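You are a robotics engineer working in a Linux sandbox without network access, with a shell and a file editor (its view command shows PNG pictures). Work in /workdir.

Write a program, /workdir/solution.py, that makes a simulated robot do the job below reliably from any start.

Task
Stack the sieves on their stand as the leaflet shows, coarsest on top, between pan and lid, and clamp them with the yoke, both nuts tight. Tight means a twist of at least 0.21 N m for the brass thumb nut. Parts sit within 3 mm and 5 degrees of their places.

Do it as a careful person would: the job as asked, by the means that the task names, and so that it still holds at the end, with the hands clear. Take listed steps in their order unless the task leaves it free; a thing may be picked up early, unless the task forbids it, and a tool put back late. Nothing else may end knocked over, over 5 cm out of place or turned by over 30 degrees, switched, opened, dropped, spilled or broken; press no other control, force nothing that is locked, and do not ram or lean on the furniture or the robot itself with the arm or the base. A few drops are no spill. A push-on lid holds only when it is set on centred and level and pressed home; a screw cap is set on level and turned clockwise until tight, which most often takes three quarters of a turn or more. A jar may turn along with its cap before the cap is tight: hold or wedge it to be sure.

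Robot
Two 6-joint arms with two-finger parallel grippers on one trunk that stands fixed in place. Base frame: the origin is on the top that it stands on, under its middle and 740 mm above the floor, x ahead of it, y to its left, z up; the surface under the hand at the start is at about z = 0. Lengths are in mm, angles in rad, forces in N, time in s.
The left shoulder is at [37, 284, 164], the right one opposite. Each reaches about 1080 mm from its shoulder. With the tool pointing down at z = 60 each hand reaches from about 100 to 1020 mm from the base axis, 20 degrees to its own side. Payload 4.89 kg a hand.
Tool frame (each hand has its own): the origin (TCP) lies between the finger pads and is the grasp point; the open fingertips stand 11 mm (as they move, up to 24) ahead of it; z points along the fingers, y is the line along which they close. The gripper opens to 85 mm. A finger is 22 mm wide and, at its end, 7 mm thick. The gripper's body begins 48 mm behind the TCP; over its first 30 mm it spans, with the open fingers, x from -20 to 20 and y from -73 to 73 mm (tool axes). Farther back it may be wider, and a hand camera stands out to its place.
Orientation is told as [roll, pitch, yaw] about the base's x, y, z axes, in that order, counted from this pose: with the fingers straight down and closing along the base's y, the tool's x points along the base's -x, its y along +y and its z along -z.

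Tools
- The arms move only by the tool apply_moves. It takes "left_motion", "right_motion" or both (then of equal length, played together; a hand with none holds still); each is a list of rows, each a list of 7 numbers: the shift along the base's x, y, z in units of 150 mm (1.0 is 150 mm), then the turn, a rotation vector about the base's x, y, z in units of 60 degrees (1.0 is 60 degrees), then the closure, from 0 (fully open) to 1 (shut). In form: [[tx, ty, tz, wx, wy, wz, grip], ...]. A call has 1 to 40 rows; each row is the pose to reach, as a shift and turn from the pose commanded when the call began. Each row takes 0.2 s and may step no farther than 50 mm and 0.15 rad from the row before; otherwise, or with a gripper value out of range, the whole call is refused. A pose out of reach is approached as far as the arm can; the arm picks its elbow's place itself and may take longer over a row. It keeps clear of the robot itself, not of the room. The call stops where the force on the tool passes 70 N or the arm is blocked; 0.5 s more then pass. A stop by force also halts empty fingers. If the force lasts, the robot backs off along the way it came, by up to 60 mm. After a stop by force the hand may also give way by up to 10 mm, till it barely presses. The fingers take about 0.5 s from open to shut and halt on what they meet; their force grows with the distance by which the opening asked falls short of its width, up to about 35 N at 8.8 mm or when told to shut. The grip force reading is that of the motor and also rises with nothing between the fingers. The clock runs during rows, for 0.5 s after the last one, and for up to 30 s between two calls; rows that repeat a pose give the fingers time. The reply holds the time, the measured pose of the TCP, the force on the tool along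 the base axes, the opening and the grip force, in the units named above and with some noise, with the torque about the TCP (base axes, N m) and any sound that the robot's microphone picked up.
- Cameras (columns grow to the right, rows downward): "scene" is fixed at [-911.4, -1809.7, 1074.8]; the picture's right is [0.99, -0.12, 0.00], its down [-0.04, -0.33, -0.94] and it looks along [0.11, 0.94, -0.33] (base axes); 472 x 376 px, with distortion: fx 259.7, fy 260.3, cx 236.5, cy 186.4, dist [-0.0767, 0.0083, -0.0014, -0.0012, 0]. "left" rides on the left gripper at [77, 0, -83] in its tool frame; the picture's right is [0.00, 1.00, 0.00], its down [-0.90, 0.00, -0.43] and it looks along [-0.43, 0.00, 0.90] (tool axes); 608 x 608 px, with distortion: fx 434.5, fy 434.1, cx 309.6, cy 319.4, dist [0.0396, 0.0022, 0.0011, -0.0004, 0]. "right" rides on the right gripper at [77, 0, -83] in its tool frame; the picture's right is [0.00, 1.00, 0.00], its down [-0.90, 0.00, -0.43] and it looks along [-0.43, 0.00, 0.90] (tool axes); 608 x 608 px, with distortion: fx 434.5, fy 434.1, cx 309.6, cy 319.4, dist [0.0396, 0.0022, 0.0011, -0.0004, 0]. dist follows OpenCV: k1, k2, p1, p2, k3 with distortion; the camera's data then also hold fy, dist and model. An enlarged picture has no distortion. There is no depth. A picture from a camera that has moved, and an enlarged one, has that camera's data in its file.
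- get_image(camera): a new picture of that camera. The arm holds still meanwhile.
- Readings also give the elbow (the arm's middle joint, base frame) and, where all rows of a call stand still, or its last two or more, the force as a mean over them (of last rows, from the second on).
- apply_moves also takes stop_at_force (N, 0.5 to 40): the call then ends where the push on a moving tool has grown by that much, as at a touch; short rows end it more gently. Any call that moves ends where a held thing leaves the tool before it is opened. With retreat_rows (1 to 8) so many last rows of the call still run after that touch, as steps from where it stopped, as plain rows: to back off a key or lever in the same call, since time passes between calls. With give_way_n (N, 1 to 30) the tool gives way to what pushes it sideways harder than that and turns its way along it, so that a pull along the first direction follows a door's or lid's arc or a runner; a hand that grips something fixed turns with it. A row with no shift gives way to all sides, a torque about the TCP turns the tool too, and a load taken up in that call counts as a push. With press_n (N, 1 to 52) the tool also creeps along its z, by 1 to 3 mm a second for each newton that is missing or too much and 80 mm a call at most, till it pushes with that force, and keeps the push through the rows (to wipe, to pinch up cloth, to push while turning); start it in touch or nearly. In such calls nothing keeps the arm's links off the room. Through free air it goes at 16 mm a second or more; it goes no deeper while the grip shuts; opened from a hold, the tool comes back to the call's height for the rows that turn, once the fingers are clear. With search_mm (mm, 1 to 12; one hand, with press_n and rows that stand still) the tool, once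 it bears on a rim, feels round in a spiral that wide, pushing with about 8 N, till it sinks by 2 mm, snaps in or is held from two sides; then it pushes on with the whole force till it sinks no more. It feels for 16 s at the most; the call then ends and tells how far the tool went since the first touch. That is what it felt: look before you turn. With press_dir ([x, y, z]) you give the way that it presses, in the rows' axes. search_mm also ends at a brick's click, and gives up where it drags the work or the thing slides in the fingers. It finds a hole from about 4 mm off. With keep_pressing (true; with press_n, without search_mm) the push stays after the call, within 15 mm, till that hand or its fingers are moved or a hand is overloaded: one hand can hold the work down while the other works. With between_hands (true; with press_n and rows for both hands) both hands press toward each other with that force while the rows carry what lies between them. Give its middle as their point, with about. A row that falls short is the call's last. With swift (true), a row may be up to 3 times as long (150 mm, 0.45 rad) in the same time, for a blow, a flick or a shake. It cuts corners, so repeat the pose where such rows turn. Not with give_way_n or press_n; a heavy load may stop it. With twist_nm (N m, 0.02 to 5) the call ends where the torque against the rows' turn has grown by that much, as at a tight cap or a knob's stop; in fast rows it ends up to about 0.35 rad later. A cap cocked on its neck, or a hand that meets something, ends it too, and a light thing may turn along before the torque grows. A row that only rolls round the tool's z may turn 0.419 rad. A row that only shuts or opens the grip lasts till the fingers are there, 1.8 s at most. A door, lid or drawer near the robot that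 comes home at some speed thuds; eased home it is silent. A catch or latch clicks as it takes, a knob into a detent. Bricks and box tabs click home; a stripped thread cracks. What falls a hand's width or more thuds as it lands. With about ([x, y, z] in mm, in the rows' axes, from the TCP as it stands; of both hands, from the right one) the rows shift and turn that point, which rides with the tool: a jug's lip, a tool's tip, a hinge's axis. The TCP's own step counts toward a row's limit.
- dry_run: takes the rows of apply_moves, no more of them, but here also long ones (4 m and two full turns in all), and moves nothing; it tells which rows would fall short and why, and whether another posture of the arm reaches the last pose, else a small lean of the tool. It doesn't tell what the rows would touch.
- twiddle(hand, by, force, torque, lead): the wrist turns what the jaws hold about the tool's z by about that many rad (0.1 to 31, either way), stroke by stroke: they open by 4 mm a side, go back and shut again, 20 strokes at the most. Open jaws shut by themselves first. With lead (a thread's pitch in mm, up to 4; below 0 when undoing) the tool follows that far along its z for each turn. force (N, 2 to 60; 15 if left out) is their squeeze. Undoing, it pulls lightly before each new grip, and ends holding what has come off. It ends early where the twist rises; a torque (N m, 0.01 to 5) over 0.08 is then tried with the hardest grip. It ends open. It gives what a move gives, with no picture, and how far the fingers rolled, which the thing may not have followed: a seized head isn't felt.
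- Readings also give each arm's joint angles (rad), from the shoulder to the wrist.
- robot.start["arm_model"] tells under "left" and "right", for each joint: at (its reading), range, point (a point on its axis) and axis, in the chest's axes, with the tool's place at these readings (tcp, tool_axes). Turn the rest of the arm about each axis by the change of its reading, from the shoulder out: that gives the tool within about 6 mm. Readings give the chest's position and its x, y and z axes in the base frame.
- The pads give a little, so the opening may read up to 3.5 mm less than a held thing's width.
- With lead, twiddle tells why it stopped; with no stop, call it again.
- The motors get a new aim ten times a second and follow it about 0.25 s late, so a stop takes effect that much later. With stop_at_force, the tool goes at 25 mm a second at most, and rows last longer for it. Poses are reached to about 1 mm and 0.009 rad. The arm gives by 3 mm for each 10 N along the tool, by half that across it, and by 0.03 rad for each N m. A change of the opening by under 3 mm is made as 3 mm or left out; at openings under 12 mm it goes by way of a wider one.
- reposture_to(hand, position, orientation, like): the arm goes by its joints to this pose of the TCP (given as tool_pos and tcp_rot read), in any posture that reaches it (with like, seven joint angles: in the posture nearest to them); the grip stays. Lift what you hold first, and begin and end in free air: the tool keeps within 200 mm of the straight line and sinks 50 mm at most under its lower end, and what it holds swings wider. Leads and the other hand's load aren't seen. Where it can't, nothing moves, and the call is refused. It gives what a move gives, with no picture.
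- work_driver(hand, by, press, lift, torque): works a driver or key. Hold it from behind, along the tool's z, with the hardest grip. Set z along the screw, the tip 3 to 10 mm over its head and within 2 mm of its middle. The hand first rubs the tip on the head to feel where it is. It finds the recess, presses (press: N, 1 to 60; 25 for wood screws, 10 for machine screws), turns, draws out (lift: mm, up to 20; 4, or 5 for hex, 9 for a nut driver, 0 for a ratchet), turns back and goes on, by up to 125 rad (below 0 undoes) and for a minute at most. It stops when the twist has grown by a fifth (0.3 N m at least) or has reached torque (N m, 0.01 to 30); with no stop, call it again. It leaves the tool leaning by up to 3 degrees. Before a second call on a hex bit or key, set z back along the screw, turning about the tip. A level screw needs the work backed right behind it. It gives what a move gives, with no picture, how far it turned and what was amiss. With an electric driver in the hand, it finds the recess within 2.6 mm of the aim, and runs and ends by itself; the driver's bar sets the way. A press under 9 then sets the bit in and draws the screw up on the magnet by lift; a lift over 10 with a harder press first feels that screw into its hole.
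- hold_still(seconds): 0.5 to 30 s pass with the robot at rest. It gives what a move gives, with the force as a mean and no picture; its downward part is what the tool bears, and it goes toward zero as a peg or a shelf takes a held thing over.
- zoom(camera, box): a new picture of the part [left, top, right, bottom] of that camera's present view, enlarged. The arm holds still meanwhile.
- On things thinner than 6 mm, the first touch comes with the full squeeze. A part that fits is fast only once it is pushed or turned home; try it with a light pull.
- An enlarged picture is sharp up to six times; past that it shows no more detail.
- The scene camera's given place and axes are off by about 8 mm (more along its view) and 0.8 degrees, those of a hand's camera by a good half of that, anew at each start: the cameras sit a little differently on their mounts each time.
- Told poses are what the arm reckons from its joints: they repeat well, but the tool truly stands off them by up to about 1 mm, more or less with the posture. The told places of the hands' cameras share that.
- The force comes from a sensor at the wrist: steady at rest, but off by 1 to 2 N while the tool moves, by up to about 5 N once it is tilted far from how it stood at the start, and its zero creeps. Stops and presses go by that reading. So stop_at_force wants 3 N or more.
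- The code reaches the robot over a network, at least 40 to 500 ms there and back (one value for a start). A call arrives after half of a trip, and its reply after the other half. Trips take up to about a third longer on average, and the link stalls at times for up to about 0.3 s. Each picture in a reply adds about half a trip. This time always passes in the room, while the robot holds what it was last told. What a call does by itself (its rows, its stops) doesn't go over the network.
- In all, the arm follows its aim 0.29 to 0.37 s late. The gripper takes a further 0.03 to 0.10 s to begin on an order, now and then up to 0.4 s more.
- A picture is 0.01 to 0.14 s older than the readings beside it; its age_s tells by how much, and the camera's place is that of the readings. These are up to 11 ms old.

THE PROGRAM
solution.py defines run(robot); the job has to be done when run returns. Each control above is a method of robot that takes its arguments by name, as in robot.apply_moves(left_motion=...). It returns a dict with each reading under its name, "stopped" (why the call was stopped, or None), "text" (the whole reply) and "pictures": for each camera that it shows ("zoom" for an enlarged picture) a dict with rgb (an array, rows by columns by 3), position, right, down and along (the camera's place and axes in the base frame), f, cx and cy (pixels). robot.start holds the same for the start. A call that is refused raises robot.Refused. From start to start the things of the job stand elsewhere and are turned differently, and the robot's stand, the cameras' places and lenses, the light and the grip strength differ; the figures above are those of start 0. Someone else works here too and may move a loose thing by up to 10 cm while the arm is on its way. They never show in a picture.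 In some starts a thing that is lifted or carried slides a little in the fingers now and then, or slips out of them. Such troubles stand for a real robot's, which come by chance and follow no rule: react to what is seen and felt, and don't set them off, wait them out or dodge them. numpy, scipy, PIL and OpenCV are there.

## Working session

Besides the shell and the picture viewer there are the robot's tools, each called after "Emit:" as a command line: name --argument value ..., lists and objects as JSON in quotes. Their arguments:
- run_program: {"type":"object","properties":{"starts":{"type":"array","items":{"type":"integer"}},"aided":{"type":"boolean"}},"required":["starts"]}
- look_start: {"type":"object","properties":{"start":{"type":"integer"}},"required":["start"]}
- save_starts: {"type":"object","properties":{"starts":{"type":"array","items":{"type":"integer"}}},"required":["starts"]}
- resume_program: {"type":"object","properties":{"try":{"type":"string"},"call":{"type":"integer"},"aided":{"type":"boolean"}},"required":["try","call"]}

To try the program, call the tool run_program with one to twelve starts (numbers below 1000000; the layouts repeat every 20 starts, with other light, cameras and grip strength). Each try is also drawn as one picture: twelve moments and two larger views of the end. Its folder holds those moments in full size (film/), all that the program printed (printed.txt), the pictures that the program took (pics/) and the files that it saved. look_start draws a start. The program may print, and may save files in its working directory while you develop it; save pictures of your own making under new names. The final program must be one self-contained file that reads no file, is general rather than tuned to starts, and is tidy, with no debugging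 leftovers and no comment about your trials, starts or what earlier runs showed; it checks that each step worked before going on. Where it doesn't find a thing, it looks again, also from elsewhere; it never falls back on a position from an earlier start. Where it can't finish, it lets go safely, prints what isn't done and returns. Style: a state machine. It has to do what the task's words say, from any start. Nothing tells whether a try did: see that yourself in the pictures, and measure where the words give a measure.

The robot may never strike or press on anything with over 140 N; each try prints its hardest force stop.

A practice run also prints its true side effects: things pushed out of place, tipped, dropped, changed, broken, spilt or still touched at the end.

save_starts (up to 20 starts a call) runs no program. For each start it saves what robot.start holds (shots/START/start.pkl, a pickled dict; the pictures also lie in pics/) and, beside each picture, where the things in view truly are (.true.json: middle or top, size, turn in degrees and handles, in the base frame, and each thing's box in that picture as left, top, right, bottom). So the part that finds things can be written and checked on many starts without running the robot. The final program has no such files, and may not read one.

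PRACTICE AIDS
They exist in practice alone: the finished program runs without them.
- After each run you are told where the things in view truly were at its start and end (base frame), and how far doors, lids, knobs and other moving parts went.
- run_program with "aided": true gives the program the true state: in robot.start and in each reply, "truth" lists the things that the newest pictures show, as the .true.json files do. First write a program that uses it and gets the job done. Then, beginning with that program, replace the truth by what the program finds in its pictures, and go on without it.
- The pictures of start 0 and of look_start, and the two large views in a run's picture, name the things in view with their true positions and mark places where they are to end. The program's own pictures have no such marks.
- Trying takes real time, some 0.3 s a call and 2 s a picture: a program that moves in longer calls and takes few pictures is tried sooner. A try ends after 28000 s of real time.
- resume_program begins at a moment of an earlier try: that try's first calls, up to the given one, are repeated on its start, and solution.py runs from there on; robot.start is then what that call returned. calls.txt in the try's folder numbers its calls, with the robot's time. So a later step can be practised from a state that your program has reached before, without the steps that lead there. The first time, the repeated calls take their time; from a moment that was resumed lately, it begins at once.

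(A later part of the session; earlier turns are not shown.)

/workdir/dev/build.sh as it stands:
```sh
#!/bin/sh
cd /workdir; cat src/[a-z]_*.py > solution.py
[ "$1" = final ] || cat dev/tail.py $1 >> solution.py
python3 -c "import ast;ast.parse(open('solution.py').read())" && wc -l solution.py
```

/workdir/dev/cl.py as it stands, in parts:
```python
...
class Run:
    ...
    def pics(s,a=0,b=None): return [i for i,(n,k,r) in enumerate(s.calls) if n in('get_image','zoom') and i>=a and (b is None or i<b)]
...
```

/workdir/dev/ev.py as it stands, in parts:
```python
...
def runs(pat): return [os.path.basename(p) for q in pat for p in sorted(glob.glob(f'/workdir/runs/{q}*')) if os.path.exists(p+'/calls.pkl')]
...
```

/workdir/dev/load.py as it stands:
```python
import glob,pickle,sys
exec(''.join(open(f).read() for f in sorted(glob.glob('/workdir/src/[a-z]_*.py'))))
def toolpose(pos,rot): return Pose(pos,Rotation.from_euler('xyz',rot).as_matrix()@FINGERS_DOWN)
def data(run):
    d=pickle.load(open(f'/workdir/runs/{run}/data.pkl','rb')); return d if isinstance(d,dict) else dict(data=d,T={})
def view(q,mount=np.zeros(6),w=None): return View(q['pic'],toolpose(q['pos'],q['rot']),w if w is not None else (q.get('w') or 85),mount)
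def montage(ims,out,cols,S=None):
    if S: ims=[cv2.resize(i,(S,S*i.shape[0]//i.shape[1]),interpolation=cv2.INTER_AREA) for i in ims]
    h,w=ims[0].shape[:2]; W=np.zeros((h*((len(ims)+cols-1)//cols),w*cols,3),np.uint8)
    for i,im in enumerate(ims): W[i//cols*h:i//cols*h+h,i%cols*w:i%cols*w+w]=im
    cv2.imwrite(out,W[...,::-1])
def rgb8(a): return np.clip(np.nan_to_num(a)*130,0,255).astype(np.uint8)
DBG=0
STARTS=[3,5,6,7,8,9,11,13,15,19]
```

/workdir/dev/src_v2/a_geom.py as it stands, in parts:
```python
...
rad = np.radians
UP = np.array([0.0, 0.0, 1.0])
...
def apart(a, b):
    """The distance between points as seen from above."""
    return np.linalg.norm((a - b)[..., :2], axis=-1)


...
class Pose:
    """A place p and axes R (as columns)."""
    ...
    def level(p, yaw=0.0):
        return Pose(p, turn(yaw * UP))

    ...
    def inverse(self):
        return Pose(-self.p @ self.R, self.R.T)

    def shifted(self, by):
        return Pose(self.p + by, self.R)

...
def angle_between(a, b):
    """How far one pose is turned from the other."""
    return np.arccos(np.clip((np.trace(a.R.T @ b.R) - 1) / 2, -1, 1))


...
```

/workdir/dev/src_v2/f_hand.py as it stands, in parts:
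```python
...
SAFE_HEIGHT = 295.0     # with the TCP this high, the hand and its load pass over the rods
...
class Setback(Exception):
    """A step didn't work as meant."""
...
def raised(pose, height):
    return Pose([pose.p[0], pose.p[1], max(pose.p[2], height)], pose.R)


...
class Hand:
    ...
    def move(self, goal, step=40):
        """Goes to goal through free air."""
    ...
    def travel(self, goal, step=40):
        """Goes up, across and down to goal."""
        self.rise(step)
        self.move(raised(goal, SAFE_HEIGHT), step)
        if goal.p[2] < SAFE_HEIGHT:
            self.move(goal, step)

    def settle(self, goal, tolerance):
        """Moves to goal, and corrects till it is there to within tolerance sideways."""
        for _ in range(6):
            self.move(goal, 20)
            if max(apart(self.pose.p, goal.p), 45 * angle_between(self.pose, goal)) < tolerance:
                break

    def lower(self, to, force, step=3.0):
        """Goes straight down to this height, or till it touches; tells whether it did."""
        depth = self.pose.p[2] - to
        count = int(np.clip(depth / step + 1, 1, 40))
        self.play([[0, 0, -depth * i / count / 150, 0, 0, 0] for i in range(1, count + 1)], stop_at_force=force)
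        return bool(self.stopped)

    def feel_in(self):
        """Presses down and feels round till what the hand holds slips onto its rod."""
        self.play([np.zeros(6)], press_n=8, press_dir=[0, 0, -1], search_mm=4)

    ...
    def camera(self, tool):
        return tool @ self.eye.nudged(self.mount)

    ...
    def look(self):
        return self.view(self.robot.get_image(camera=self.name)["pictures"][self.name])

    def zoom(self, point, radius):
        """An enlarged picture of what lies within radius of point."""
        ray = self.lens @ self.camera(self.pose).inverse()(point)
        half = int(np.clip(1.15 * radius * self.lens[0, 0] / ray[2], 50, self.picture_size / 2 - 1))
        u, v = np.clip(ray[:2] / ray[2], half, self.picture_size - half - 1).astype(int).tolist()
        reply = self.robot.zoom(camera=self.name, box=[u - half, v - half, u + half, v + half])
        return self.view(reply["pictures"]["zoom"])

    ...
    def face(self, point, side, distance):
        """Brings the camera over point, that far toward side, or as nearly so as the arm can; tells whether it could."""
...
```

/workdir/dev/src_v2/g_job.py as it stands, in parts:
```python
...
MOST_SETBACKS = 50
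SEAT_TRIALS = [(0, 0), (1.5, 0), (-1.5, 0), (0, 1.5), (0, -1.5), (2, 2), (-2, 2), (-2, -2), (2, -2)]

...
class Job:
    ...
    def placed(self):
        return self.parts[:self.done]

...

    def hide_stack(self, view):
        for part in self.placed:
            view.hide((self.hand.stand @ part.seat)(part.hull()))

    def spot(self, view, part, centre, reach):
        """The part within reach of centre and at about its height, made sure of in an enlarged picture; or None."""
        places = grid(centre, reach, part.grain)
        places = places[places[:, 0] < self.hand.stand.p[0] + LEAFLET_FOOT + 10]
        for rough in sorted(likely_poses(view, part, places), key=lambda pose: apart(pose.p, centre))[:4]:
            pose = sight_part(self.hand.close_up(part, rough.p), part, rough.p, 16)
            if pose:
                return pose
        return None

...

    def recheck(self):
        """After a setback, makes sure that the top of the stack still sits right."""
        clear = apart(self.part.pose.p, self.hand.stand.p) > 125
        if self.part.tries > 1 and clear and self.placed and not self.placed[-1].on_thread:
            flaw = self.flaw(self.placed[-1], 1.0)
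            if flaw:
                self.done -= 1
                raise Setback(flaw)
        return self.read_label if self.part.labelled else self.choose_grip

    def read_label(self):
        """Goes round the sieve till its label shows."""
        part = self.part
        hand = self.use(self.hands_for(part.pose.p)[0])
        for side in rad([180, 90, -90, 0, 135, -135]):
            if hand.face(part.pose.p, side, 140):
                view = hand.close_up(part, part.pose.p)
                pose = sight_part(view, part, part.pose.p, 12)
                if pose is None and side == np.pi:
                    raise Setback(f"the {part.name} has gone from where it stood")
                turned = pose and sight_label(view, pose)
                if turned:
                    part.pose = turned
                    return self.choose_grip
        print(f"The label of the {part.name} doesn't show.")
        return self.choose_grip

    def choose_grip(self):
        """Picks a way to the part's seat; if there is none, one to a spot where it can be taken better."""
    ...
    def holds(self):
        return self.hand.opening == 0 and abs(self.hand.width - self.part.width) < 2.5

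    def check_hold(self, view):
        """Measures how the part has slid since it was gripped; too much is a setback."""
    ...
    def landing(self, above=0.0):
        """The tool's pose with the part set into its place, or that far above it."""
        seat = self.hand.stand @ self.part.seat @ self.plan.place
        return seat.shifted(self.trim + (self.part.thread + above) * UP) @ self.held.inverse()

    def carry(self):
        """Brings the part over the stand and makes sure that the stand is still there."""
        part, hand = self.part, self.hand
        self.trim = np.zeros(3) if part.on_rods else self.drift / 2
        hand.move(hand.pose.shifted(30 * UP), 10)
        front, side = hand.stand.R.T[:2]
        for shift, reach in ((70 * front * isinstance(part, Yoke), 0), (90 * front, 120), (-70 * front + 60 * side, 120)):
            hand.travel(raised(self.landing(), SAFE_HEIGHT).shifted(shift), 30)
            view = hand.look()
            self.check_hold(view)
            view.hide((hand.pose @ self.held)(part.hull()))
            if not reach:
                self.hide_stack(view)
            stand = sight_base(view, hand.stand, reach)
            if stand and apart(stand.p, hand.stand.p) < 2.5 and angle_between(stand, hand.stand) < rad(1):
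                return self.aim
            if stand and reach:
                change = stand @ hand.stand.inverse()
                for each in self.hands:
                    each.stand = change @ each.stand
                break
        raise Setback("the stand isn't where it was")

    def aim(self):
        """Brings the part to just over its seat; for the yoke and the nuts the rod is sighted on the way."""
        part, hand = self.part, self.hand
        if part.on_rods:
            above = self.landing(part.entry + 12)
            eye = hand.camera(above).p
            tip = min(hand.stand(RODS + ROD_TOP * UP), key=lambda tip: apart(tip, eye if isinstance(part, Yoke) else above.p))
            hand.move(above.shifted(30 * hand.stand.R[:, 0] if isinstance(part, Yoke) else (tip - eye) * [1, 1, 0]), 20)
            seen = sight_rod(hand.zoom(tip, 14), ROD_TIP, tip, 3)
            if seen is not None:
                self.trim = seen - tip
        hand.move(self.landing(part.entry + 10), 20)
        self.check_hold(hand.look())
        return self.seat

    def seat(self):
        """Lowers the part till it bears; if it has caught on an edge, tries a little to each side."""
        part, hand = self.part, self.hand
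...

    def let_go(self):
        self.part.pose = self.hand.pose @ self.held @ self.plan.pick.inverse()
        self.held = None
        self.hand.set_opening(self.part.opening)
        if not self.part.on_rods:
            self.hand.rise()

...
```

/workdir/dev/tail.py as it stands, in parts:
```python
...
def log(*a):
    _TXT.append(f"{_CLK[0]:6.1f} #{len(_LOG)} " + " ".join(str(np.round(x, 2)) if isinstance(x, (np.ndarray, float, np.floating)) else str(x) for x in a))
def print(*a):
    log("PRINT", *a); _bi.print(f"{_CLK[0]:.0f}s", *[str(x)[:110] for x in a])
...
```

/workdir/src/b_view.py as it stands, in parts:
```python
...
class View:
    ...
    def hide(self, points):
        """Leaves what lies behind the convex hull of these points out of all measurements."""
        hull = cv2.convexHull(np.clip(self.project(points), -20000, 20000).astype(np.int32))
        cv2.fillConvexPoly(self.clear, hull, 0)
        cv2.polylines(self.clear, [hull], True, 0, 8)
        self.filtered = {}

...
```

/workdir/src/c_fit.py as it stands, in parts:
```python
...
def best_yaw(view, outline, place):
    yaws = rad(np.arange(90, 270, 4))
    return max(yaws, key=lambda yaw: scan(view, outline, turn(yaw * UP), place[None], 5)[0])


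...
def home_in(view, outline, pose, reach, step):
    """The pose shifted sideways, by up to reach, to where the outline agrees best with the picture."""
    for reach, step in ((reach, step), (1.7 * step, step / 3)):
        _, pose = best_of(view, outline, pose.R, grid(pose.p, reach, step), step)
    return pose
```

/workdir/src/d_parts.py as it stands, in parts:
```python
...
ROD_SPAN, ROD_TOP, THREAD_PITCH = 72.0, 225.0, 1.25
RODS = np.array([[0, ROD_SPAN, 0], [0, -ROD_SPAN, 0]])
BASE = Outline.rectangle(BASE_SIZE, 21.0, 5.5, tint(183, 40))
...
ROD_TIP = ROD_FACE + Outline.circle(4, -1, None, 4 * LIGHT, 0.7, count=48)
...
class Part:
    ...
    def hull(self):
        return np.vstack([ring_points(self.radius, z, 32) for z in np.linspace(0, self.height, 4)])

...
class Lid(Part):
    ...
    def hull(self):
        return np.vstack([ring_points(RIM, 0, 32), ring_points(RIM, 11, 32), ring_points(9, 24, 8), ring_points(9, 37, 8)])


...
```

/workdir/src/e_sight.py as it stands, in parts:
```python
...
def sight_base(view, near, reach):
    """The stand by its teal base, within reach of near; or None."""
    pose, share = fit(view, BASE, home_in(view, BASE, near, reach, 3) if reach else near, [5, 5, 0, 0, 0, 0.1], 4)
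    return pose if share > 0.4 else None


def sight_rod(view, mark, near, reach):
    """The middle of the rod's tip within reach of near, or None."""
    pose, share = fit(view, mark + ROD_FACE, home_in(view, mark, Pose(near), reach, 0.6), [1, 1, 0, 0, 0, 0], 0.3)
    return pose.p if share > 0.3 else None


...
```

```bash
cd /workdir && export OMP_NUM_THREADS=1 && grep -h "sight_rod None" runs/016*/log.txt | wc -l; grep -A12 "FIND second" runs/016_start104/log.txt | cut -c1-200 | sed 's/stopped in row \([0-9]*\).*as far along as the tool got/row \1/'; python3 - <<'E'
s=open('src/g_job.py').read()
a=s.index("    def recheck(self):"); b=s.index("    def read_label(self):")
s=s[:a]+'''    def recheck(self):
        """After a setback, makes sure of the stand's place and that the top of the stack still sits right."""
        if self.part.tries > 1:
            self.follow_stand()
            clear = apart(self.part.pose.p, self.hand.stand.p) > 125
            flaw = clear and self.placed and not self.placed[-1].on_thread and self.flaw(self.placed[-1], 1.0)
            if flaw:
                self.done -= 1
                raise Setback(flaw)
        return self.read_label if self.part.labelled else self.choose_grip

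    def follow_stand(self):
        """Looks at the stand; if it was moved, notes its new place."""
        hand = self.hand
        for side in (0, 0.8, -0.8):
            if hand.face(hand.stand.p, hand.stand.yaw + side, 130):
                view = hand.look()
                if self.stand_is_there(view):
                    return
                rough = home_in(view, BASE, hand.stand, 120, 6).p
                stand = sight_base(view, Pose.level(rough, best_yaw(view, BASE, rough)), 20)
                if stand and apart(stand.p, hand.stand.p) > 4:
                    change = stand @ hand.stand.inverse()
                    for each in self.hands:
                        each.stand = change @ each.stand
                    return

'''+s[b:]
a=s.index("    def hide_stack(self, view):"); b=s.index("    def spot(self")
s=s[:a]+'''    def stand_is_there(self, view):
        known = self.hand.stand
        for part in self.placed:
            view.hide((known @ part.seat)(part.hull()))
        seen = sight_base(view, known, 0)
        return seen and apart(seen.p, known.p) < 2.5 and angle_between(seen, known) < rad(1)

'''+s[b:]
a=s.index("    def carry(self):"); b=s.index("    def let_go(self):")
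s=s[:a]+'''    def carry(self):
        """Brings the part over the stand and makes sure that the stand is still there."""
        part, hand = self.part, self.hand
        self.trim = np.zeros(3) if part.on_rods else self.drift / 2
        hand.move(hand.pose.shifted(30 * UP), 10)
        hand.travel(raised(self.landing(), SAFE_HEIGHT), 30)
        view = hand.look()
        self.check_hold(view)
        view.hide((hand.pose @ self.held)(part.hull()))
        there = self.trim_to_rod() if part.on_rods else self.stand_is_there(view)
        if not there and part.tries < 3:
            raise Setback("the stand doesn't show where it was")
        return self.aim

    def trim_to_rod(self):
        """Corrects the aim by a close look at the rod's tip; tells whether it showed."""
        part, hand = self.part, self.hand
        above = self.landing(part.entry + 12)
        eye = hand.camera(above).p
        tip = min(hand.stand(RODS + ROD_TOP * UP), key=lambda tip: apart(tip, eye if isinstance(part, Yoke) else above.p))
        hand.move(above.shifted(30 * hand.stand.R[:, 0] if isinstance(part, Yoke) else (tip - eye) * [1, 1, 0]), 20)
        seen = sight_rod(hand.zoom(tip, 14), ROD_TIP, tip, 3)
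        if seen is not None:
            self.trim = seen - tip
        return seen is not None

    def aim(self):
        """Brings the part to just over its seat and looks once more how it is held."""
        self.hand.move(self.landing(self.part.entry + 12), 20)
        self.check_hold(self.hand.look())
        return self.seat

    def seat(self):
        """Lowers the part till it bears; if it has caught on an edge, tries a little to each side.

        It is home where it bears at the height of its seat, or well under the edge that it caught on.
        """
        part, hand = self.part, self.hand
        bottom, edge = self.landing().p[2], 4.0
        for x, y in SEAT_TRIALS[:1] if part.on_rods else SEAT_TRIALS:
            hand.settle(self.landing(part.entry + edge + 2).shifted([x, y, 0]), 0.35 if part.on_rods else 0.5)
            if not hand.lower(bottom - 7, 6 if part.on_rods else 4, step=2):
                raise Setback(f"nothing bears the {part.name}")
            if part.on_rods and hand.pose.p[2] > bottom + 3.3:
                hand.feel_in()
            if not self.holds():
                raise Setback(f"the {part.name} has slipped from its grip")
            height = hand.pose.p[2] - bottom
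            if height < max(3.3, min(edge - 4.5, 8)):
                self.let_go()
                return self.run_down if isinstance(part, Nut) else self.inspect
            edge = max(edge, height)
        raise Setback(f"the {part.name} doesn't go home")

'''+s[b:]
s=s.replace("SEAT_TRIALS = [(0, 0), (1.5, 0), (-1.5, 0), (0, 1.5), (0, -1.5), (2, 2), (-2, 2), (-2, -2), (2, -2)]","SEAT_TRIALS = [(0, 0), (1.5, 0), (-1.5, 0), (0, 1.5), (0, -1.5), (2, 2), (-2, 2), (-2, -2), (2, -2), (0, 0)]")
open('src/g_job.py','w').write(s)
E
cat > dev/sum.py <<'E'
# summary of runs: setbacks and final truth errors
exec(open('/workdir/dev/ev.py').read().split("if __name__")[0])
for r in runs(sys.argv[1:]):
    R=Run(r)
    for k,l in enumerate(R.log):
        if 'PRINT' in l and ('left the tool' in l or 'slipped' in l):
            print(r,[x[:12]+x[12:].split(' held')[0].split('  ')[0][:40]+' T'+x.split(' T ')[-1][:110] for x in R.log[k-1:k+3] if ' T ' in x], [x.split('measured one')[-1][:24] for x in R.log[k-3:k] if 'measured one' in x])
E
dev/build.sh
```

```text
1
 533.0 #364 FIND second nut [ 327.4 -415.7    4. ] yaw 0.0 tilt 0.0 T [([327.0, -417.0, 12.0], 90.0, 0)] cpu 0.4
 533.0 #364 RECHECK second nut  T [([327.0, -417.0, 12.0], 90.0, 0)] cpu 0.0
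 533.0 #365 CHOOSE_GRIP second nut right cost 7.5 pick 0 lean 0 spare None T [([327.0, -417.0, 12.0], 90.0, 0)] cpu 0.7
 537.2 #368 APPROACH second nut [ 325.5 -416.     5.6] yaw 0.0 tilt 0.0 T [([327.0, -417.0, 12.0], 90.0, 0)] cpu 0.2
 541.9 #372 GRIP second nut held [ 0.6  0.9 -0.6] [ 0.  -0.1 -0.2] at [ 325.2 -415.7    5.6] yaw 0.0 tilt 0.0 w 28.0 T [([327.0, -417.0, 12.0], 90.0, 0)] cpu 0.1
 549.5 #376     .sight_held [-0.22 -0.73 -0.  ] [ 0.  0. -0.]
 549.5 #376     .sight_base [ 0.11 -0.08  0.  ] 0.21
 549.5 #376 CARRY second nut held [ 0.4  0.2 -0.6] [ 0.  -0.1 -0.2] at [307.7  19.6 264.4] yaw -1.1 tilt 0.4 w 28.0 T [([310.0, 19.0, 271.0], 89.0, 0)] cpu 0.3
 551.6 #378     .sight_rod [ 0.08 -0.03  0.  ]
 553.3 #380     .sight_held [ 0.02 -0.23  0.  ] [-0. -0.  0.]
 553.3 #380 AIM second nut held [ 0.7  0.7 -0.6] [ 0.  -0.1 -0.2] at [306.7  20.7 234.7] yaw -1.1 tilt 0.3 w 28.0 off [ 0.08 -0.03  0.  ] T [([310.0, 19.0, 241.0], 89.0, 0)] cpu 0.4
 560.1 #387    apply_moves {'stop_at_force': 6} stopped in row 3 (right hand): the force on the tool changed by as much as was asked; the commanded pose now lies on the row's line, as far along as the
 565.8 #388    apply_moves {'press_n': 8, 'press_dir': [0, 0, -1], 'search_mm': 4} stopped in row 1 (right hand): it sank and bears again, or is held from two sides; the commanded pose is now the meas
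1474 solution.py
```

Emit:
run_program --starts '[103,106,107,108,110,111,112,113,114,115,116,117]' --aided true

```text
start 103: the program ran to its end; ended at 1079 s after 508 calls; force stops 0; side effects: none; picture: runs/017_start103/film.png
truly, at the start (base frame, mm): sieve stand middle [318.0, -55.0, 112.0], turned -89.0 degrees; receiver pan middle [327.0, -247.0, 22.0], turned -90.0 degrees; blue sieve middle [437.0, 303.0, 22.0], turned -120.0 degrees; green sieve middle [461.0, -247.0, 22.0], turned -103.0 degrees; red sieve middle [437.0, 167.0, 22.0], turned -69.0 degrees; black sieve middle [297.0, 303.0, 22.0], turned -52.0 degrees; sieve lid middle [461.0, -383.0, 23.0], turned -90.0 degrees; clamp yoke middle [234.0, -315.0, 17.0], turned -90.0 degrees; sieve stack leaflet middle [664.0, 26.0, 133.0], turned -89.0 degrees; sieve tray middle [365.0, 235.0, 5.0], turned -90.0 degrees; sieve clamp tray middle [365.0, -315.0, 6.0], turned -90.0 degrees
truly, at the end (base frame, mm): sieve stand middle [318.0, -55.0, 112.0], turned -89.0 degrees; receiver pan middle [318.0, -55.0, 40.0], turned -27.0 degrees; blue sieve middle [318.0, -55.0, 67.0], turned -90.0 degrees; green sieve middle [318.0, -56.0, 94.0], turned -88.0 degrees; yellow sieve middle [318.0, -56.0, 121.0], turned -86.0 degrees; red sieve middle [318.0, -56.0, 148.0], turned -87.0 degrees; black sieve middle [318.0, -55.0, 175.0], turned -91.0 degrees; sieve lid middle [318.0, -55.0, 203.0], turned -93.0 degrees; clamp yoke middle [318.0, -55.0, 202.0], turned -89.0 degrees; brass thumb nut middle [316.0, 17.0, 216.0], turned -5.0 degrees; sieve clamp tray middle [365.0, -315.0, 6.0], turned -90.0 degrees
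truly, parts that move: second window handle turns from 0 (shut) to 90 (open) degrees: 0 at the start, 0 to 0 on the way, 0 at the end; card tray right front ear turns from 90 (shut) to 0 (open) degrees: 0 at the start, 0 to 0 on the way, 0 at the end; card tray right outer wall turns from 90 (shut) to 0 (open) degrees: 0 at the start, 0 to 0 on the way, 0 at the end; card tray right inner wall turns from 90 (shut) to 0 (open) degrees: 0 at the start, 0 to 0 on the way, 0 at the end; card tray right back ear turns from 90 (shut) to 0 (open) degrees: 0 at the start, 0 to 0 on the way, 0 at the end
162s approach: the blue sieve isn't where it was
377s inspect: the black sieve sits 1.2 mm and 4 degrees off
437s carry: the move was stopped in row 4 (right hand): the held thing left the tool; the commanded pose is now the
501s carry: the move was stopped in row 6 (right hand): the held thing left the tool; the commanded pose is now the
1079s The stack is built and clamped.

start 106: the program ran to its end; ended at 836 s after 414 calls; force stops 0; side effects: none; picture: runs/017_start106/film.png
truly, at the start (base frame, mm): sieve stand middle [319.0, -25.0, 112.0], turned -92.0 degrees; receiver pan middle [328.0, -246.0, 22.0], turned -93.0 degrees; blue sieve middle [437.0, 303.0, 22.0], turned -120.0 degrees; green sieve middle [462.0, -252.0, 22.0], turned -106.0 degrees; yellow sieve middle [297.0, 167.0, 22.0], turned -86.0 degrees; red sieve middle [437.0, 167.0, 22.0], turned -69.0 degrees; black sieve middle [297.0, 303.0, 22.0], turned -52.0 degrees; sieve lid middle [463.0, -398.0, 23.0], turned 162.0 degrees; clamp yoke middle [232.0, -310.0, 17.0], turned -93.0 degrees; sieve clamp tray middle [363.0, -315.0, 6.0], turned -93.0 degrees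; sieve stack leaflet middle [645.0, -44.0, 133.0], turned -89.0 degrees; sieve tray middle [365.0, 235.0, 5.0], turned -90.0 degrees
truly, at the end (base frame, mm): sieve stand middle [318.0, -25.0, 112.0], turned -92.0 degrees; receiver pan middle [318.0, -24.0, 40.0], turned -47.0 degrees; blue sieve middle [318.0, -24.0, 67.0], turned -92.0 degrees; green sieve middle [318.0, -24.0, 94.0], turned -92.0 degrees; yellow sieve middle [318.0, -24.0, 121.0], turned -92.0 degrees; red sieve middle [318.0, -24.0, 148.0], turned -91.0 degrees; black sieve middle [318.0, -24.0, 175.0], turned -93.0 degrees; sieve lid middle [319.0, -24.0, 203.0], turned -140.0 degrees; clamp yoke middle [318.0, -24.0, 202.0], turned -93.0 degrees; sieve clamp tray middle [363.0, -315.0, 6.0], turned -93.0 degrees
truly, parts that move: card tray right inner wall turns from 90 (shut) to 0 (open) degrees: 0 at the start, 0 to 0 on the way, 0 at the end
836s The stack is built and clamped.

start 107: the program ran to its end; ended at 918 s after 432 calls; force stops 0; side effects: none; picture: runs/017_start107/film.png
truly, at the start (base frame, mm): sieve stand middle [309.0, 13.0, 112.0], turned -92.0 degrees; receiver pan middle [326.0, -192.0, 22.0], turned -88.0 degrees; blue sieve middle [437.0, 353.0, 22.0], turned -120.0 degrees; green sieve middle [460.0, -186.0, 22.0], turned -101.0 degrees; yellow sieve middle [297.0, 217.0, 22.0], turned -86.0 degrees; red sieve middle [437.0, 217.0, 22.0], turned -69.0 degrees; black sieve middle [297.0, 353.0, 22.0], turned -52.0 degrees; sieve lid middle [465.0, -322.0, 23.0], turned -88.0 degrees; clamp yoke middle [236.0, -263.0, 17.0], turned -88.0 degrees; sieve stack leaflet middle [659.0, -28.0, 133.0], turned -92.0 degrees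; sieve clamp tray middle [367.0, -258.0, 6.0], turned -88.0 degrees; sieve tray middle [365.0, 285.0, 5.0], turned -90.0 degrees
truly, at the end (base frame, mm): sieve stand middle [309.0, 13.0, 112.0], turned -92.0 degrees; receiver pan middle [309.0, 12.0, 40.0], turned -41.0 degrees; blue sieve middle [309.0, 12.0, 67.0], turned -92.0 degrees; green sieve middle [309.0, 12.0, 94.0], turned -92.0 degrees; yellow sieve middle [310.0, 13.0, 121.0], turned -91.0 degrees; red sieve middle [310.0, 13.0, 148.0], turned -91.0 degrees; black sieve middle [310.0, 14.0, 175.0], turned -90.0 degrees; sieve lid middle [310.0, 14.0, 203.0], turned -42.0 degrees; clamp yoke middle [309.0, 13.0, 202.0], turned -92.0 degrees; sieve tray middle [365.0, 285.0, 5.0], turned -90.0 degrees; sieve clamp tray middle [367.0, -258.0, 6.0], turned -88.0 degrees
truly, parts that move: card tray right inner wall turns from 90 (shut) to 0 (open) degrees: 0 at the start, 0 to 0 on the way, 0 at the end
918s The stack is built and clamped.

start 108: the program ran to its end; ended at 846 s after 423 calls; force stops 0; side effects: none; picture: runs/017_start108/film.png
truly, at the start (base frame, mm): sieve stand middle [305.0, 60.0, 112.0], turned -90.0 degrees; receiver pan middle [327.0, -143.0, 22.0], turned -92.0 degrees; blue sieve middle [437.0, 403.0, 22.0], turned -120.0 degrees; green sieve middle [460.0, -148.0, 22.0], turned -105.0 degrees; yellow sieve middle [297.0, 267.0, 22.0], turned -86.0 degrees; red sieve middle [437.0, 267.0, 22.0], turned -69.0 degrees; black sieve middle [297.0, 403.0, 22.0], turned -52.0 degrees; sieve lid middle [456.0, -284.0, 23.0], turned -92.0 degrees; clamp yoke middle [231.0, -208.0, 17.0], turned -92.0 degrees; sieve stack leaflet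 middle [654.0, 39.0, 133.0], turned -88.0 degrees; sieve tray middle [365.0, 335.0, 5.0], turned -90.0 degrees; sieve clamp tray middle [362.0, -213.0, 6.0], turned -92.0 degrees
truly, at the end (base frame, mm): sieve stand middle [305.0, 60.0, 112.0], turned -90.0 degrees; receiver pan middle [305.0, 60.0, 40.0], turned -43.0 degrees; blue sieve middle [305.0, 60.0, 67.0], turned -89.0 degrees; green sieve middle [306.0, 60.0, 94.0], turned -88.0 degrees; yellow sieve middle [306.0, 60.0, 121.0], turned -89.0 degrees; red sieve middle [306.0, 60.0, 148.0], turned -89.0 degrees; black sieve middle [306.0, 60.0, 175.0], turned -88.0 degrees; sieve lid middle [305.0, 60.0, 203.0], turned -59.0 degrees; clamp yoke middle [304.0, 60.0, 202.0], turned -90.0 degrees; sieve tray middle [365.0, 335.0, 5.0], turned -90.0 degrees
truly, parts that move: card tray front wall turns from 90 (shut) to 0 (open) degrees: 0 at the start, 0 to 0 on the way, 0 at the end; card tray right front ear turns from 90 (shut) to 0 (open) degrees: 0 at the start, 0 to 0 on the way, 0 at the end; card tray right outer wall turns from 90 (shut) to 0 (open) degrees: 0 at the start, 0 to 0 on the way, 0 at the end; card tray back wall turns from 90 (shut) to 0 (open) degrees: 0 at the start, 0 to 0 on the way, 0 at the end; card tray right back ear turns from 90 (shut) to 0 (open) degrees: 0 at the start, 0 to 0 on the way, 0 at the end; card tray right inner wall turns from 90 (shut) to 0 (open) degrees: 0 at the start, 0 to 0 on the way, 0 at the end
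149s approach: the green sieve isn't where it was
846s The stack is built and clamped.

start 110: the program ran to its end; ended at 1036 s after 501 calls; force stops 0; side effects: none; picture: runs/017_start110/film.png
truly, at the start (base frame, mm): sieve stand middle [317.0, -34.0, 112.0], turned -92.0 degrees; receiver pan middle [325.0, -236.0, 22.0], turned -91.0 degrees; blue sieve middle [437.0, 303.0, 22.0], turned -120.0 degrees; green sieve middle [459.0, -237.0, 22.0], turned -104.0 degrees; yellow sieve middle [297.0, 167.0, 22.0], turned -86.0 degrees; red sieve middle [437.0, 167.0, 22.0], turned -69.0 degrees; black sieve middle [297.0, 303.0, 22.0], turned -52.0 degrees; sieve lid middle [458.0, -373.0, 23.0], turned -91.0 degrees; clamp yoke middle [232.0, -303.0, 17.0], turned -91.0 degrees; sieve tray middle [365.0, 235.0, 5.0], turned -90.0 degrees; sieve stack leaflet middle [647.0, -5.0, 133.0], turned -88.0 degrees; sieve clamp tray middle [363.0, -304.0, 6.0], turned -91.0 degrees
truly, at the end (base frame, mm): sieve stand middle [317.0, -34.0, 112.0], turned -92.0 degrees; receiver pan middle [317.0, -33.0, 40.0], turned 13.0 degrees; blue sieve middle [317.0, -34.0, 67.0], turned -91.0 degrees; green sieve middle [318.0, -34.0, 94.0], turned -91.0 degrees; yellow sieve middle [318.0, -33.0, 121.0], turned -92.0 degrees; red sieve middle [318.0, -33.0, 148.0], turned -90.0 degrees; black sieve middle [318.0, -33.0, 175.0], turned -94.0 degrees; sieve lid middle [318.0, -32.0, 203.0], turned -44.0 degrees; clamp yoke middle [317.0, -34.0, 202.0], turned -92.0 degrees; sieve clamp tray middle [363.0, -304.0, 6.0], turned -91.0 degrees
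truly, parts that move: card tray front wall turns from 90 (shut) to 0 (open) degrees: 0 at the start, 0 to 0 on the way, 0 at the end; card tray right front ear turns from 90 (shut) to 0 (open) degrees: 0 at the start, 0 to 0 on the way, 0 at the end; card tray back wall turns from 90 (shut) to 0 (open) degrees: 0 at the start, 0 to 0 on the way, 0 at the end; card tray right outer wall turns from 90 (shut) to 0 (open) degrees: 0 at the start, 0 to 0 on the way, 0 at the end; card tray right back ear turns from 90 (shut) to 0 (open) degrees: 0 at the start, 0 to 0 on the way, 0 at the end; card tray right inner wall turns from 90 (shut) to 0 (open) degrees: 0 at the start, 0 to 0 on the way, 0 at the end
148s seat: the pan doesn't go home
383s carry: the black sieve has slid too far in the fingers
1036s The stack is built and clamped.

start 111: the program ran to its end; ended at 1111 s after 575 calls; force stops 0; side effects: none; picture: runs/017_start111/film.png
truly, at the start (base frame, mm): sieve stand middle [319.0, -33.0, 112.0], turned -94.0 degrees; receiver pan middle [327.0, -247.0, 22.0], turned -90.0 degrees; blue sieve middle [442.0, 316.0, 22.0], turned -120.0 degrees; green sieve middle [461.0, -247.0, 22.0], turned -103.0 degrees; red sieve middle [441.0, 180.0, 22.0], turned -69.0 degrees; black sieve middle [302.0, 317.0, 22.0], turned -52.0 degrees; sieve lid middle [461.0, -383.0, 23.0], turned -90.0 degrees; clamp yoke middle [234.0, -315.0, 17.0], turned -90.0 degrees; brass thumb nut middle [346.0, -375.0, 12.0], turned -175.0 degrees; sieve stack leaflet middle [651.0, 11.0, 133.0], turned -92.0 degrees; sieve clamp tray middle [365.0, -315.0, 6.0], turned -90.0 degrees; sieve tray middle [370.0, 248.0, 5.0], turned -90.0 degrees
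truly, at the end (base frame, mm): sieve stand middle [319.0, -32.0, 112.0], turned -94.0 degrees; receiver pan middle [319.0, -33.0, 40.0], turned -46.0 degrees; blue sieve middle [318.0, -32.0, 67.0], turned -94.0 degrees; green sieve middle [318.0, -32.0, 94.0], turned -94.0 degrees; yellow sieve middle [318.0, -32.0, 121.0], turned -94.0 degrees; red sieve middle [318.0, -32.0, 148.0], turned -92.0 degrees; black sieve middle [318.0, -32.0, 175.0], turned -97.0 degrees; clamp yoke middle [319.0, -32.0, 202.0], turned -94.0 degrees; sieve clamp tray middle [365.0, -315.0, 6.0], turned -90.0 degrees; sieve tray middle [370.0, 248.0, 5.0], turned -90.0 degrees
truly, parts that move: card tray right outer wall turns from 90 (shut) to 0 (open) degrees: 0 at the start, 0 to 0 on the way, 0 at the end; card tray right inner wall turns from 90 (shut) to 0 (open) degrees: 0 at the start, 0 to 0 on the way, 0 at the end
288s approach: the black sieve isn't where it was
308s approach: the black sieve isn't where it was
398s seat: the black sieve doesn't go home
444s approach: the black sieve isn't where it was
1111s The stack is built and clamped.

start 112: the program ran to its end; ended at 937 s after 449 calls; force stops 0; side effects: none; picture: runs/017_start112/film.png
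truly, at the start (base frame, mm): sieve stand middle [313.0, -30.0, 112.0], turned -93.0 degrees; receiver pan middle [332.0, -235.0, 22.0], turned -91.0 degrees; blue sieve middle [437.0, 303.0, 22.0], turned -120.0 degrees; green sieve middle [466.0, -236.0, 22.0], turned -104.0 degrees; yellow sieve middle [297.0, 167.0, 22.0], turned -86.0 degrees; red sieve middle [437.0, 167.0, 22.0], turned -69.0 degrees; black sieve middle [297.0, 303.0, 22.0], turned -52.0 degrees; sieve lid middle [465.0, -372.0, 23.0], turned -91.0 degrees; clamp yoke middle [239.0, -302.0, 17.0], turned -91.0 degrees; sieve stack leaflet middle [658.0, -87.0, 133.0], turned -91.0 degrees; sieve tray middle [365.0, 235.0, 5.0], turned -90.0 degrees; sieve clamp tray middle [370.0, -303.0, 6.0], turned -91.0 degrees
truly, at the end (base frame, mm): sieve stand middle [313.0, -30.0, 112.0], turned -93.0 degrees; receiver pan middle [313.0, -30.0, 40.0], turned -47.0 degrees; blue sieve middle [313.0, -30.0, 67.0], turned -93.0 degrees; green sieve middle [313.0, -30.0, 94.0], turned -94.0 degrees; yellow sieve middle [313.0, -30.0, 121.0], turned -92.0 degrees; red sieve middle [314.0, -29.0, 148.0], turned -94.0 degrees; black sieve middle [314.0, -29.0, 175.0], turned -92.0 degrees; clamp yoke middle [313.0, -30.0, 202.0], turned -93.0 degrees; sieve clamp tray middle [370.0, -303.0, 6.0], turned -91.0 degrees
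truly, parts that move: card tray right outer wall turns from 90 (shut) to 0 (open) degrees: 0 at the start, 0 to 0 on the way, 0 at the end; card tray right inner wall turns from 90 (shut) to 0 (open) degrees: 0 at the start, 0 to 0 on the way, 0 at the end
223s approach: the yellow sieve isn't where it was
382s inspect: the lid sits 2.5 mm and 0 degrees off
937s The stack is built and clamped.

start 113: the program ran to its end; ended at 999 s after 562 calls; force stops 0; side effects: none; picture: runs/017_start113/film.png
truly, at the start (base frame, mm): sieve stand middle [255.0, 10.0, 112.0], turned -90.0 degrees; receiver pan middle [277.0, -197.0, 22.0], turned -90.0 degrees; blue sieve middle [387.0, 343.0, 22.0], turned -121.0 degrees; green sieve middle [411.0, -197.0, 22.0], turned -103.0 degrees; yellow sieve middle [245.0, 208.0, 22.0], turned -87.0 degrees; red sieve middle [385.0, 207.0, 22.0], turned -70.0 degrees; black sieve middle [247.0, 344.0, 22.0], turned -53.0 degrees; sieve lid middle [411.0, -333.0, 23.0], turned -90.0 degrees; sieve stack leaflet middle [606.0, 48.0, 133.0], turned -92.0 degrees; sieve tray middle [314.0, 276.0, 5.0], turned -91.0 degrees; sieve clamp tray middle [315.0, -265.0, 6.0], turned -90.0 degrees
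truly, at the end (base frame, mm): sieve stand middle [255.0, 10.0, 112.0], turned -90.0 degrees; receiver pan middle [255.0, 10.0, 40.0], turned -174.0 degrees; blue sieve middle [255.0, 9.0, 67.0], turned -91.0 degrees; green sieve middle [255.0, 10.0, 94.0], turned -88.0 degrees; yellow sieve middle [255.0, 10.0, 121.0], turned -90.0 degrees; red sieve middle [256.0, 10.0, 148.0], turned -90.0 degrees; black sieve middle [256.0, 10.0, 175.0], turned 88.0 degrees; clamp yoke middle [255.0, 10.0, 202.0], turned -90.0 degrees; sieve tray middle [314.0, 276.0, 5.0], turned -91.0 degrees; sieve clamp tray middle [315.0, -265.0, 6.0], turned -90.0 degrees
truly, parts that move: card tray right outer wall turns from 90 (shut) to 0 (open) degrees: 0 at the start, 0 to 0 on the way, 0 at the end; card tray right inner wall turns from 90 (shut) to 0 (open) degrees: 0 at the start, 0 to 0 on the way, 0 at the end
80s carry: the move was stopped in row 4 (right hand): the held thing left the tool; the commanded pose is now the
163s seat: the pan doesn't go home
193s carry: the move was stopped in row 4 (right hand): the held thing left the tool; the commanded pose is now the
294s carry: the move was stopped in row 4 (right hand): the held thing left the tool; the commanded pose is now the
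999s The stack is built and clamped.

start 114: the program ran to its end; ended at 968 s after 440 calls; force stops 0; side effects: none; picture: runs/017_start114/film.png
truly, at the start (base frame, mm): sieve stand middle [314.0, -34.0, 112.0], turned -85.0 degrees; receiver pan middle [321.0, -261.0, 22.0], turned -89.0 degrees; blue sieve middle [437.0, 303.0, 22.0], turned -120.0 degrees; green sieve middle [455.0, -259.0, 22.0], turned -102.0 degrees; red sieve middle [437.0, 167.0, 22.0], turned -69.0 degrees; sieve lid middle [456.0, -395.0, 23.0], turned -89.0 degrees; clamp yoke middle [229.0, -330.0, 17.0], turned -89.0 degrees; sieve stack leaflet middle [646.0, -40.0, 133.0], turned -88.0 degrees; sieve tray middle [365.0, 235.0, 5.0], turned -90.0 degrees; sieve clamp tray middle [360.0, -328.0, 6.0], turned -89.0 degrees
truly, at the end (base frame, mm): sieve stand middle [314.0, -35.0, 112.0], turned -86.0 degrees; receiver pan middle [314.0, -34.0, 40.0], turned 7.0 degrees; blue sieve middle [314.0, -35.0, 67.0], turned -85.0 degrees; green sieve middle [314.0, -35.0, 94.0], turned -87.0 degrees; yellow sieve middle [314.0, -35.0, 121.0], turned -85.0 degrees; red sieve middle [314.0, -36.0, 148.0], turned -85.0 degrees; black sieve middle [314.0, -35.0, 175.0], turned -85.0 degrees; sieve lid middle [314.0, -35.0, 203.0], turned -37.0 degrees; clamp yoke middle [314.0, -34.0, 202.0], turned -86.0 degrees; brass thumb nut middle [308.0, 37.0, 216.0], turned -6.0 degrees; sieve clamp tray middle [360.0, -328.0, 6.0], turned -89.0 degrees
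truly, parts that move: card tray right front ear turns from 90 (shut) to 0 (open) degrees: 0 at the start, 0 to 0 on the way, 0 at the end; card tray right outer wall turns from 90 (shut) to 0 (open) degrees: 0 at the start, 0 to 0 on the way, 0 at the end; card tray right back ear turns from 90 (shut) to 0 (open) degrees: 0 at the start, 0 to 0 on the way, 0 at the end; card tray right inner wall turns from 90 (shut) to 0 (open) degrees: 0 at the start, 0 to 0 on the way, 0 at the end
102s aim: the pan has slid too far in the fingers
968s The stack is built and clamped.

start 115: the program ran to its end; ended at 970 s after 445 calls; force stops 0; side effects: none; picture: runs/017_start115/film.png
truly, at the start (base frame, mm): sieve stand middle [315.0, -51.0, 112.0], turned -94.0 degrees; receiver pan middle [327.0, -247.0, 22.0], turned -90.0 degrees; blue sieve middle [437.0, 303.0, 22.0], turned -120.0 degrees; green sieve middle [461.0, -247.0, 22.0], turned -103.0 degrees; yellow sieve middle [297.0, 167.0, 22.0], turned -86.0 degrees; red sieve middle [437.0, 167.0, 22.0], turned -69.0 degrees; black sieve middle [297.0, 303.0, 22.0], turned -52.0 degrees; sieve lid middle [461.0, -383.0, 23.0], turned -90.0 degrees; clamp yoke middle [234.0, -315.0, 17.0], turned -90.0 degrees; sieve tray middle [365.0, 235.0, 5.0], turned -90.0 degrees; sieve stack leaflet middle [651.0, -45.0, 133.0], turned -86.0 degrees; sieve clamp tray middle [365.0, -315.0, 6.0], turned -90.0 degrees
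truly, at the end (base frame, mm): sieve stand middle [315.0, -51.0, 112.0], turned -94.0 degrees; receiver pan middle [316.0, -51.0, 40.0], turned -34.0 degrees; blue sieve middle [315.0, -51.0, 67.0], turned -93.0 degrees; green sieve middle [315.0, -51.0, 94.0], turned -94.0 degrees; yellow sieve middle [316.0, -51.0, 121.0], turned -94.0 degrees; red sieve middle [316.0, -51.0, 148.0], turned -94.0 degrees; black sieve middle [316.0, -51.0, 175.0], turned -94.0 degrees; sieve lid middle [316.0, -51.0, 203.0], turned -34.0 degrees; clamp yoke middle [316.0, -51.0, 202.0], turned -94.0 degrees; brass thumb nut middle [320.0, 21.0, 216.0], turned 17.0 degrees; sieve clamp tray middle [365.0, -315.0, 6.0], turned -90.0 degrees
truly, parts that move: card tray right inner wall turns from 90 (shut) to 0 (open) degrees: 0 at the start, 0 to 0 on the way, 0 at the end
172s inspect: the blue sieve sits 0.9 mm and 5 degrees off
970s The stack is built and clamped.

start 116: the program ran to its end; ended at 873 s after 428 calls; force stops 0; side effects: none; picture: runs/017_start116/film.png
truly, at the start (base frame, mm): sieve stand middle [305.0, -40.0, 112.0], turned -90.0 degrees; receiver pan middle [328.0, -253.0, 22.0], turned -91.0 degrees; blue sieve middle [437.0, 303.0, 22.0], turned -120.0 degrees; green sieve middle [462.0, -255.0, 22.0], turned -104.0 degrees; yellow sieve middle [297.0, 167.0, 22.0], turned -86.0 degrees; red sieve middle [437.0, 167.0, 22.0], turned -69.0 degrees; black sieve middle [297.0, 303.0, 22.0], turned -52.0 degrees; sieve lid middle [471.0, -410.0, 23.0], turned -50.0 degrees; clamp yoke middle [234.0, -319.0, 17.0], turned -91.0 degrees; sieve stack leaflet middle [640.0, -40.0, 133.0], turned -90.0 degrees; sieve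 tray middle [365.0, 235.0, 5.0], turned -90.0 degrees; sieve clamp tray middle [365.0, -321.0, 6.0], turned -91.0 degrees
truly, at the end (base frame, mm): sieve stand middle [305.0, -40.0, 112.0], turned -90.0 degrees; receiver pan middle [304.0, -40.0, 40.0], turned -42.0 degrees; blue sieve middle [304.0, -40.0, 67.0], turned -90.0 degrees; green sieve middle [305.0, -40.0, 94.0], turned -88.0 degrees; yellow sieve middle [305.0, -40.0, 121.0], turned -87.0 degrees; red sieve middle [305.0, -40.0, 148.0], turned -90.0 degrees; black sieve middle [305.0, -40.0, 175.0], turned -91.0 degrees; sieve lid middle [305.0, -40.0, 203.0], turned 10.0 degrees; clamp yoke middle [305.0, -40.0, 202.0], turned -90.0 degrees; brass thumb nut middle [305.0, 32.0, 216.0], turned -1.0 degrees; sieve clamp tray middle [365.0, -321.0, 6.0], turned -91.0 degrees
truly, parts that move: card tray right inner wall turns from 90 (shut) to 0 (open) degrees: 0 at the start, 0 to 0 on the way, 0 at the end
873s The stack is built and clamped.

start 117: the program ran to its end; ended at 1013 s after 421 calls; force stops 0; side effects: none; picture: runs/017_start117/film.png
truly, at the start (base frame, mm): sieve stand middle [317.0, -32.0, 112.0], turned -86.0 degrees; receiver pan middle [327.0, -247.0, 22.0], turned -90.0 degrees; blue sieve middle [437.0, 303.0, 22.0], turned -120.0 degrees; green sieve middle [461.0, -247.0, 22.0], turned -103.0 degrees; yellow sieve middle [292.0, 154.0, 22.0], turned 2.0 degrees; red sieve middle [437.0, 167.0, 22.0], turned -69.0 degrees; black sieve middle [297.0, 303.0, 22.0], turned -52.0 degrees; sieve lid middle [461.0, -383.0, 23.0], turned -90.0 degrees; clamp yoke middle [235.0, -299.0, 17.0], turned -95.0 degrees; sieve stack leaflet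 middle [659.0, -27.0, 133.0], turned -88.0 degrees; sieve tray middle [365.0, 235.0, 5.0], turned -90.0 degrees; sieve clamp tray middle [365.0, -315.0, 6.0], turned -90.0 degrees
truly, at the end (base frame, mm): sieve stand middle [316.0, -32.0, 112.0], turned -86.0 degrees; receiver pan middle [316.0, -33.0, 40.0], turned -26.0 degrees; blue sieve middle [316.0, -32.0, 67.0], turned -87.0 degrees; green sieve middle [316.0, -32.0, 94.0], turned -85.0 degrees; yellow sieve middle [316.0, -33.0, 121.0], turned 94.0 degrees; red sieve middle [316.0, -33.0, 148.0], turned -85.0 degrees; black sieve middle [316.0, -33.0, 175.0], turned -87.0 degrees; sieve lid middle [316.0, -32.0, 203.0], turned -38.0 degrees; clamp yoke middle [317.0, -32.0, 202.0], turned -86.0 degrees; brass thumb nut middle [311.0, 40.0, 216.0], turned 19.0 degrees; sieve clamp tray middle [365.0, -315.0, 6.0], turned -90.0 degrees
truly, parts that move: second window handle turns from 0 (shut) to 90 (open) degrees: 0 at the start, 0 to 0 on the way, 0 at the end; card tray right inner wall turns from 90 (shut) to 0 (open) degrees: 0 at the start, 0 to 0 on the way, 0 at the end
1013s The stack is built and clamped.
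```

```bash
cd /workdir && export OMP_NUM_THREADS=1 && python3 dev/sum.py 017; cat > dev/t25.py <<'E'
exec(open('/workdir/dev/cl.py').read())
ims=[]
for r,d in (('017_start117',3),('017_start113',5),('017_start116',5)):
    R=Run(r)
    for st in ('read_label','inspect'):
        i=[i for i in R.pics() if R.notes[i] and R.notes[i]['state']==st and R.notes[i]['done']==d][-1]
        ims.append(rgb8(R.nview(i).image)[::-1,::-1])
montage(ims,'/workdir/pics/m.png',3,560)
E
python3 dev/t25.py
```

```text
017_start103 [' 436.9 #325 CARRY lid T[([462.0, -384.0, 23.0], -90.0, 0)] cpu 0.0', ' 440.4 #327 RECOVER lid T[([462.0, -384.0, 23.0], -90.0, 0)] cpu 0.0'] [' [461.5, -383.1, 74.4] F']
017_start103 [' 501.0 #372 CARRY yoke T[([236.0, -314.0, 17.0], -93.0, 0)] cpu 0.0', ' 503.8 #374 RECOVER yoke T[([236.0, -314.0, 17.0], -93.0, 0)] cpu 0.0'] [' [233.8, -310.6, 214.5] ']
017_start113 ['  79.6 #85 CARRY pan T[([276.0, -194.0, 22.0], -89.0, 0)] cpu 0.0', '  82.5 #87 RECOVER pan T[([276.0, -194.0, 22.0], -89.0, 0)] cpu 0.0'] [' [242.2, -158.2, 75.2] F']
017_start113 [' 193.1 #181 CARRY pan T[([279.0, -189.0, 22.0], -89.0, 0)] cpu 0.0', ' 196.0 #183 RECOVER pan T[([279.0, -189.0, 22.0], -89.0, 0)] cpu 0.0'] [' [320.7, -160.4, 75.7] F']
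017_start113 [' 294.3 #262 CARRY green sieve T[([407.0, -196.0, 22.0], -102.0, 0)] cpu 0.0', ' 297.2 #264 RECOVER green sieve T[([407.0, -196.0, 22.0], -102.0, 0)] cpu 0.0'] [' [361.6, -184.8, 75.2] F']
```

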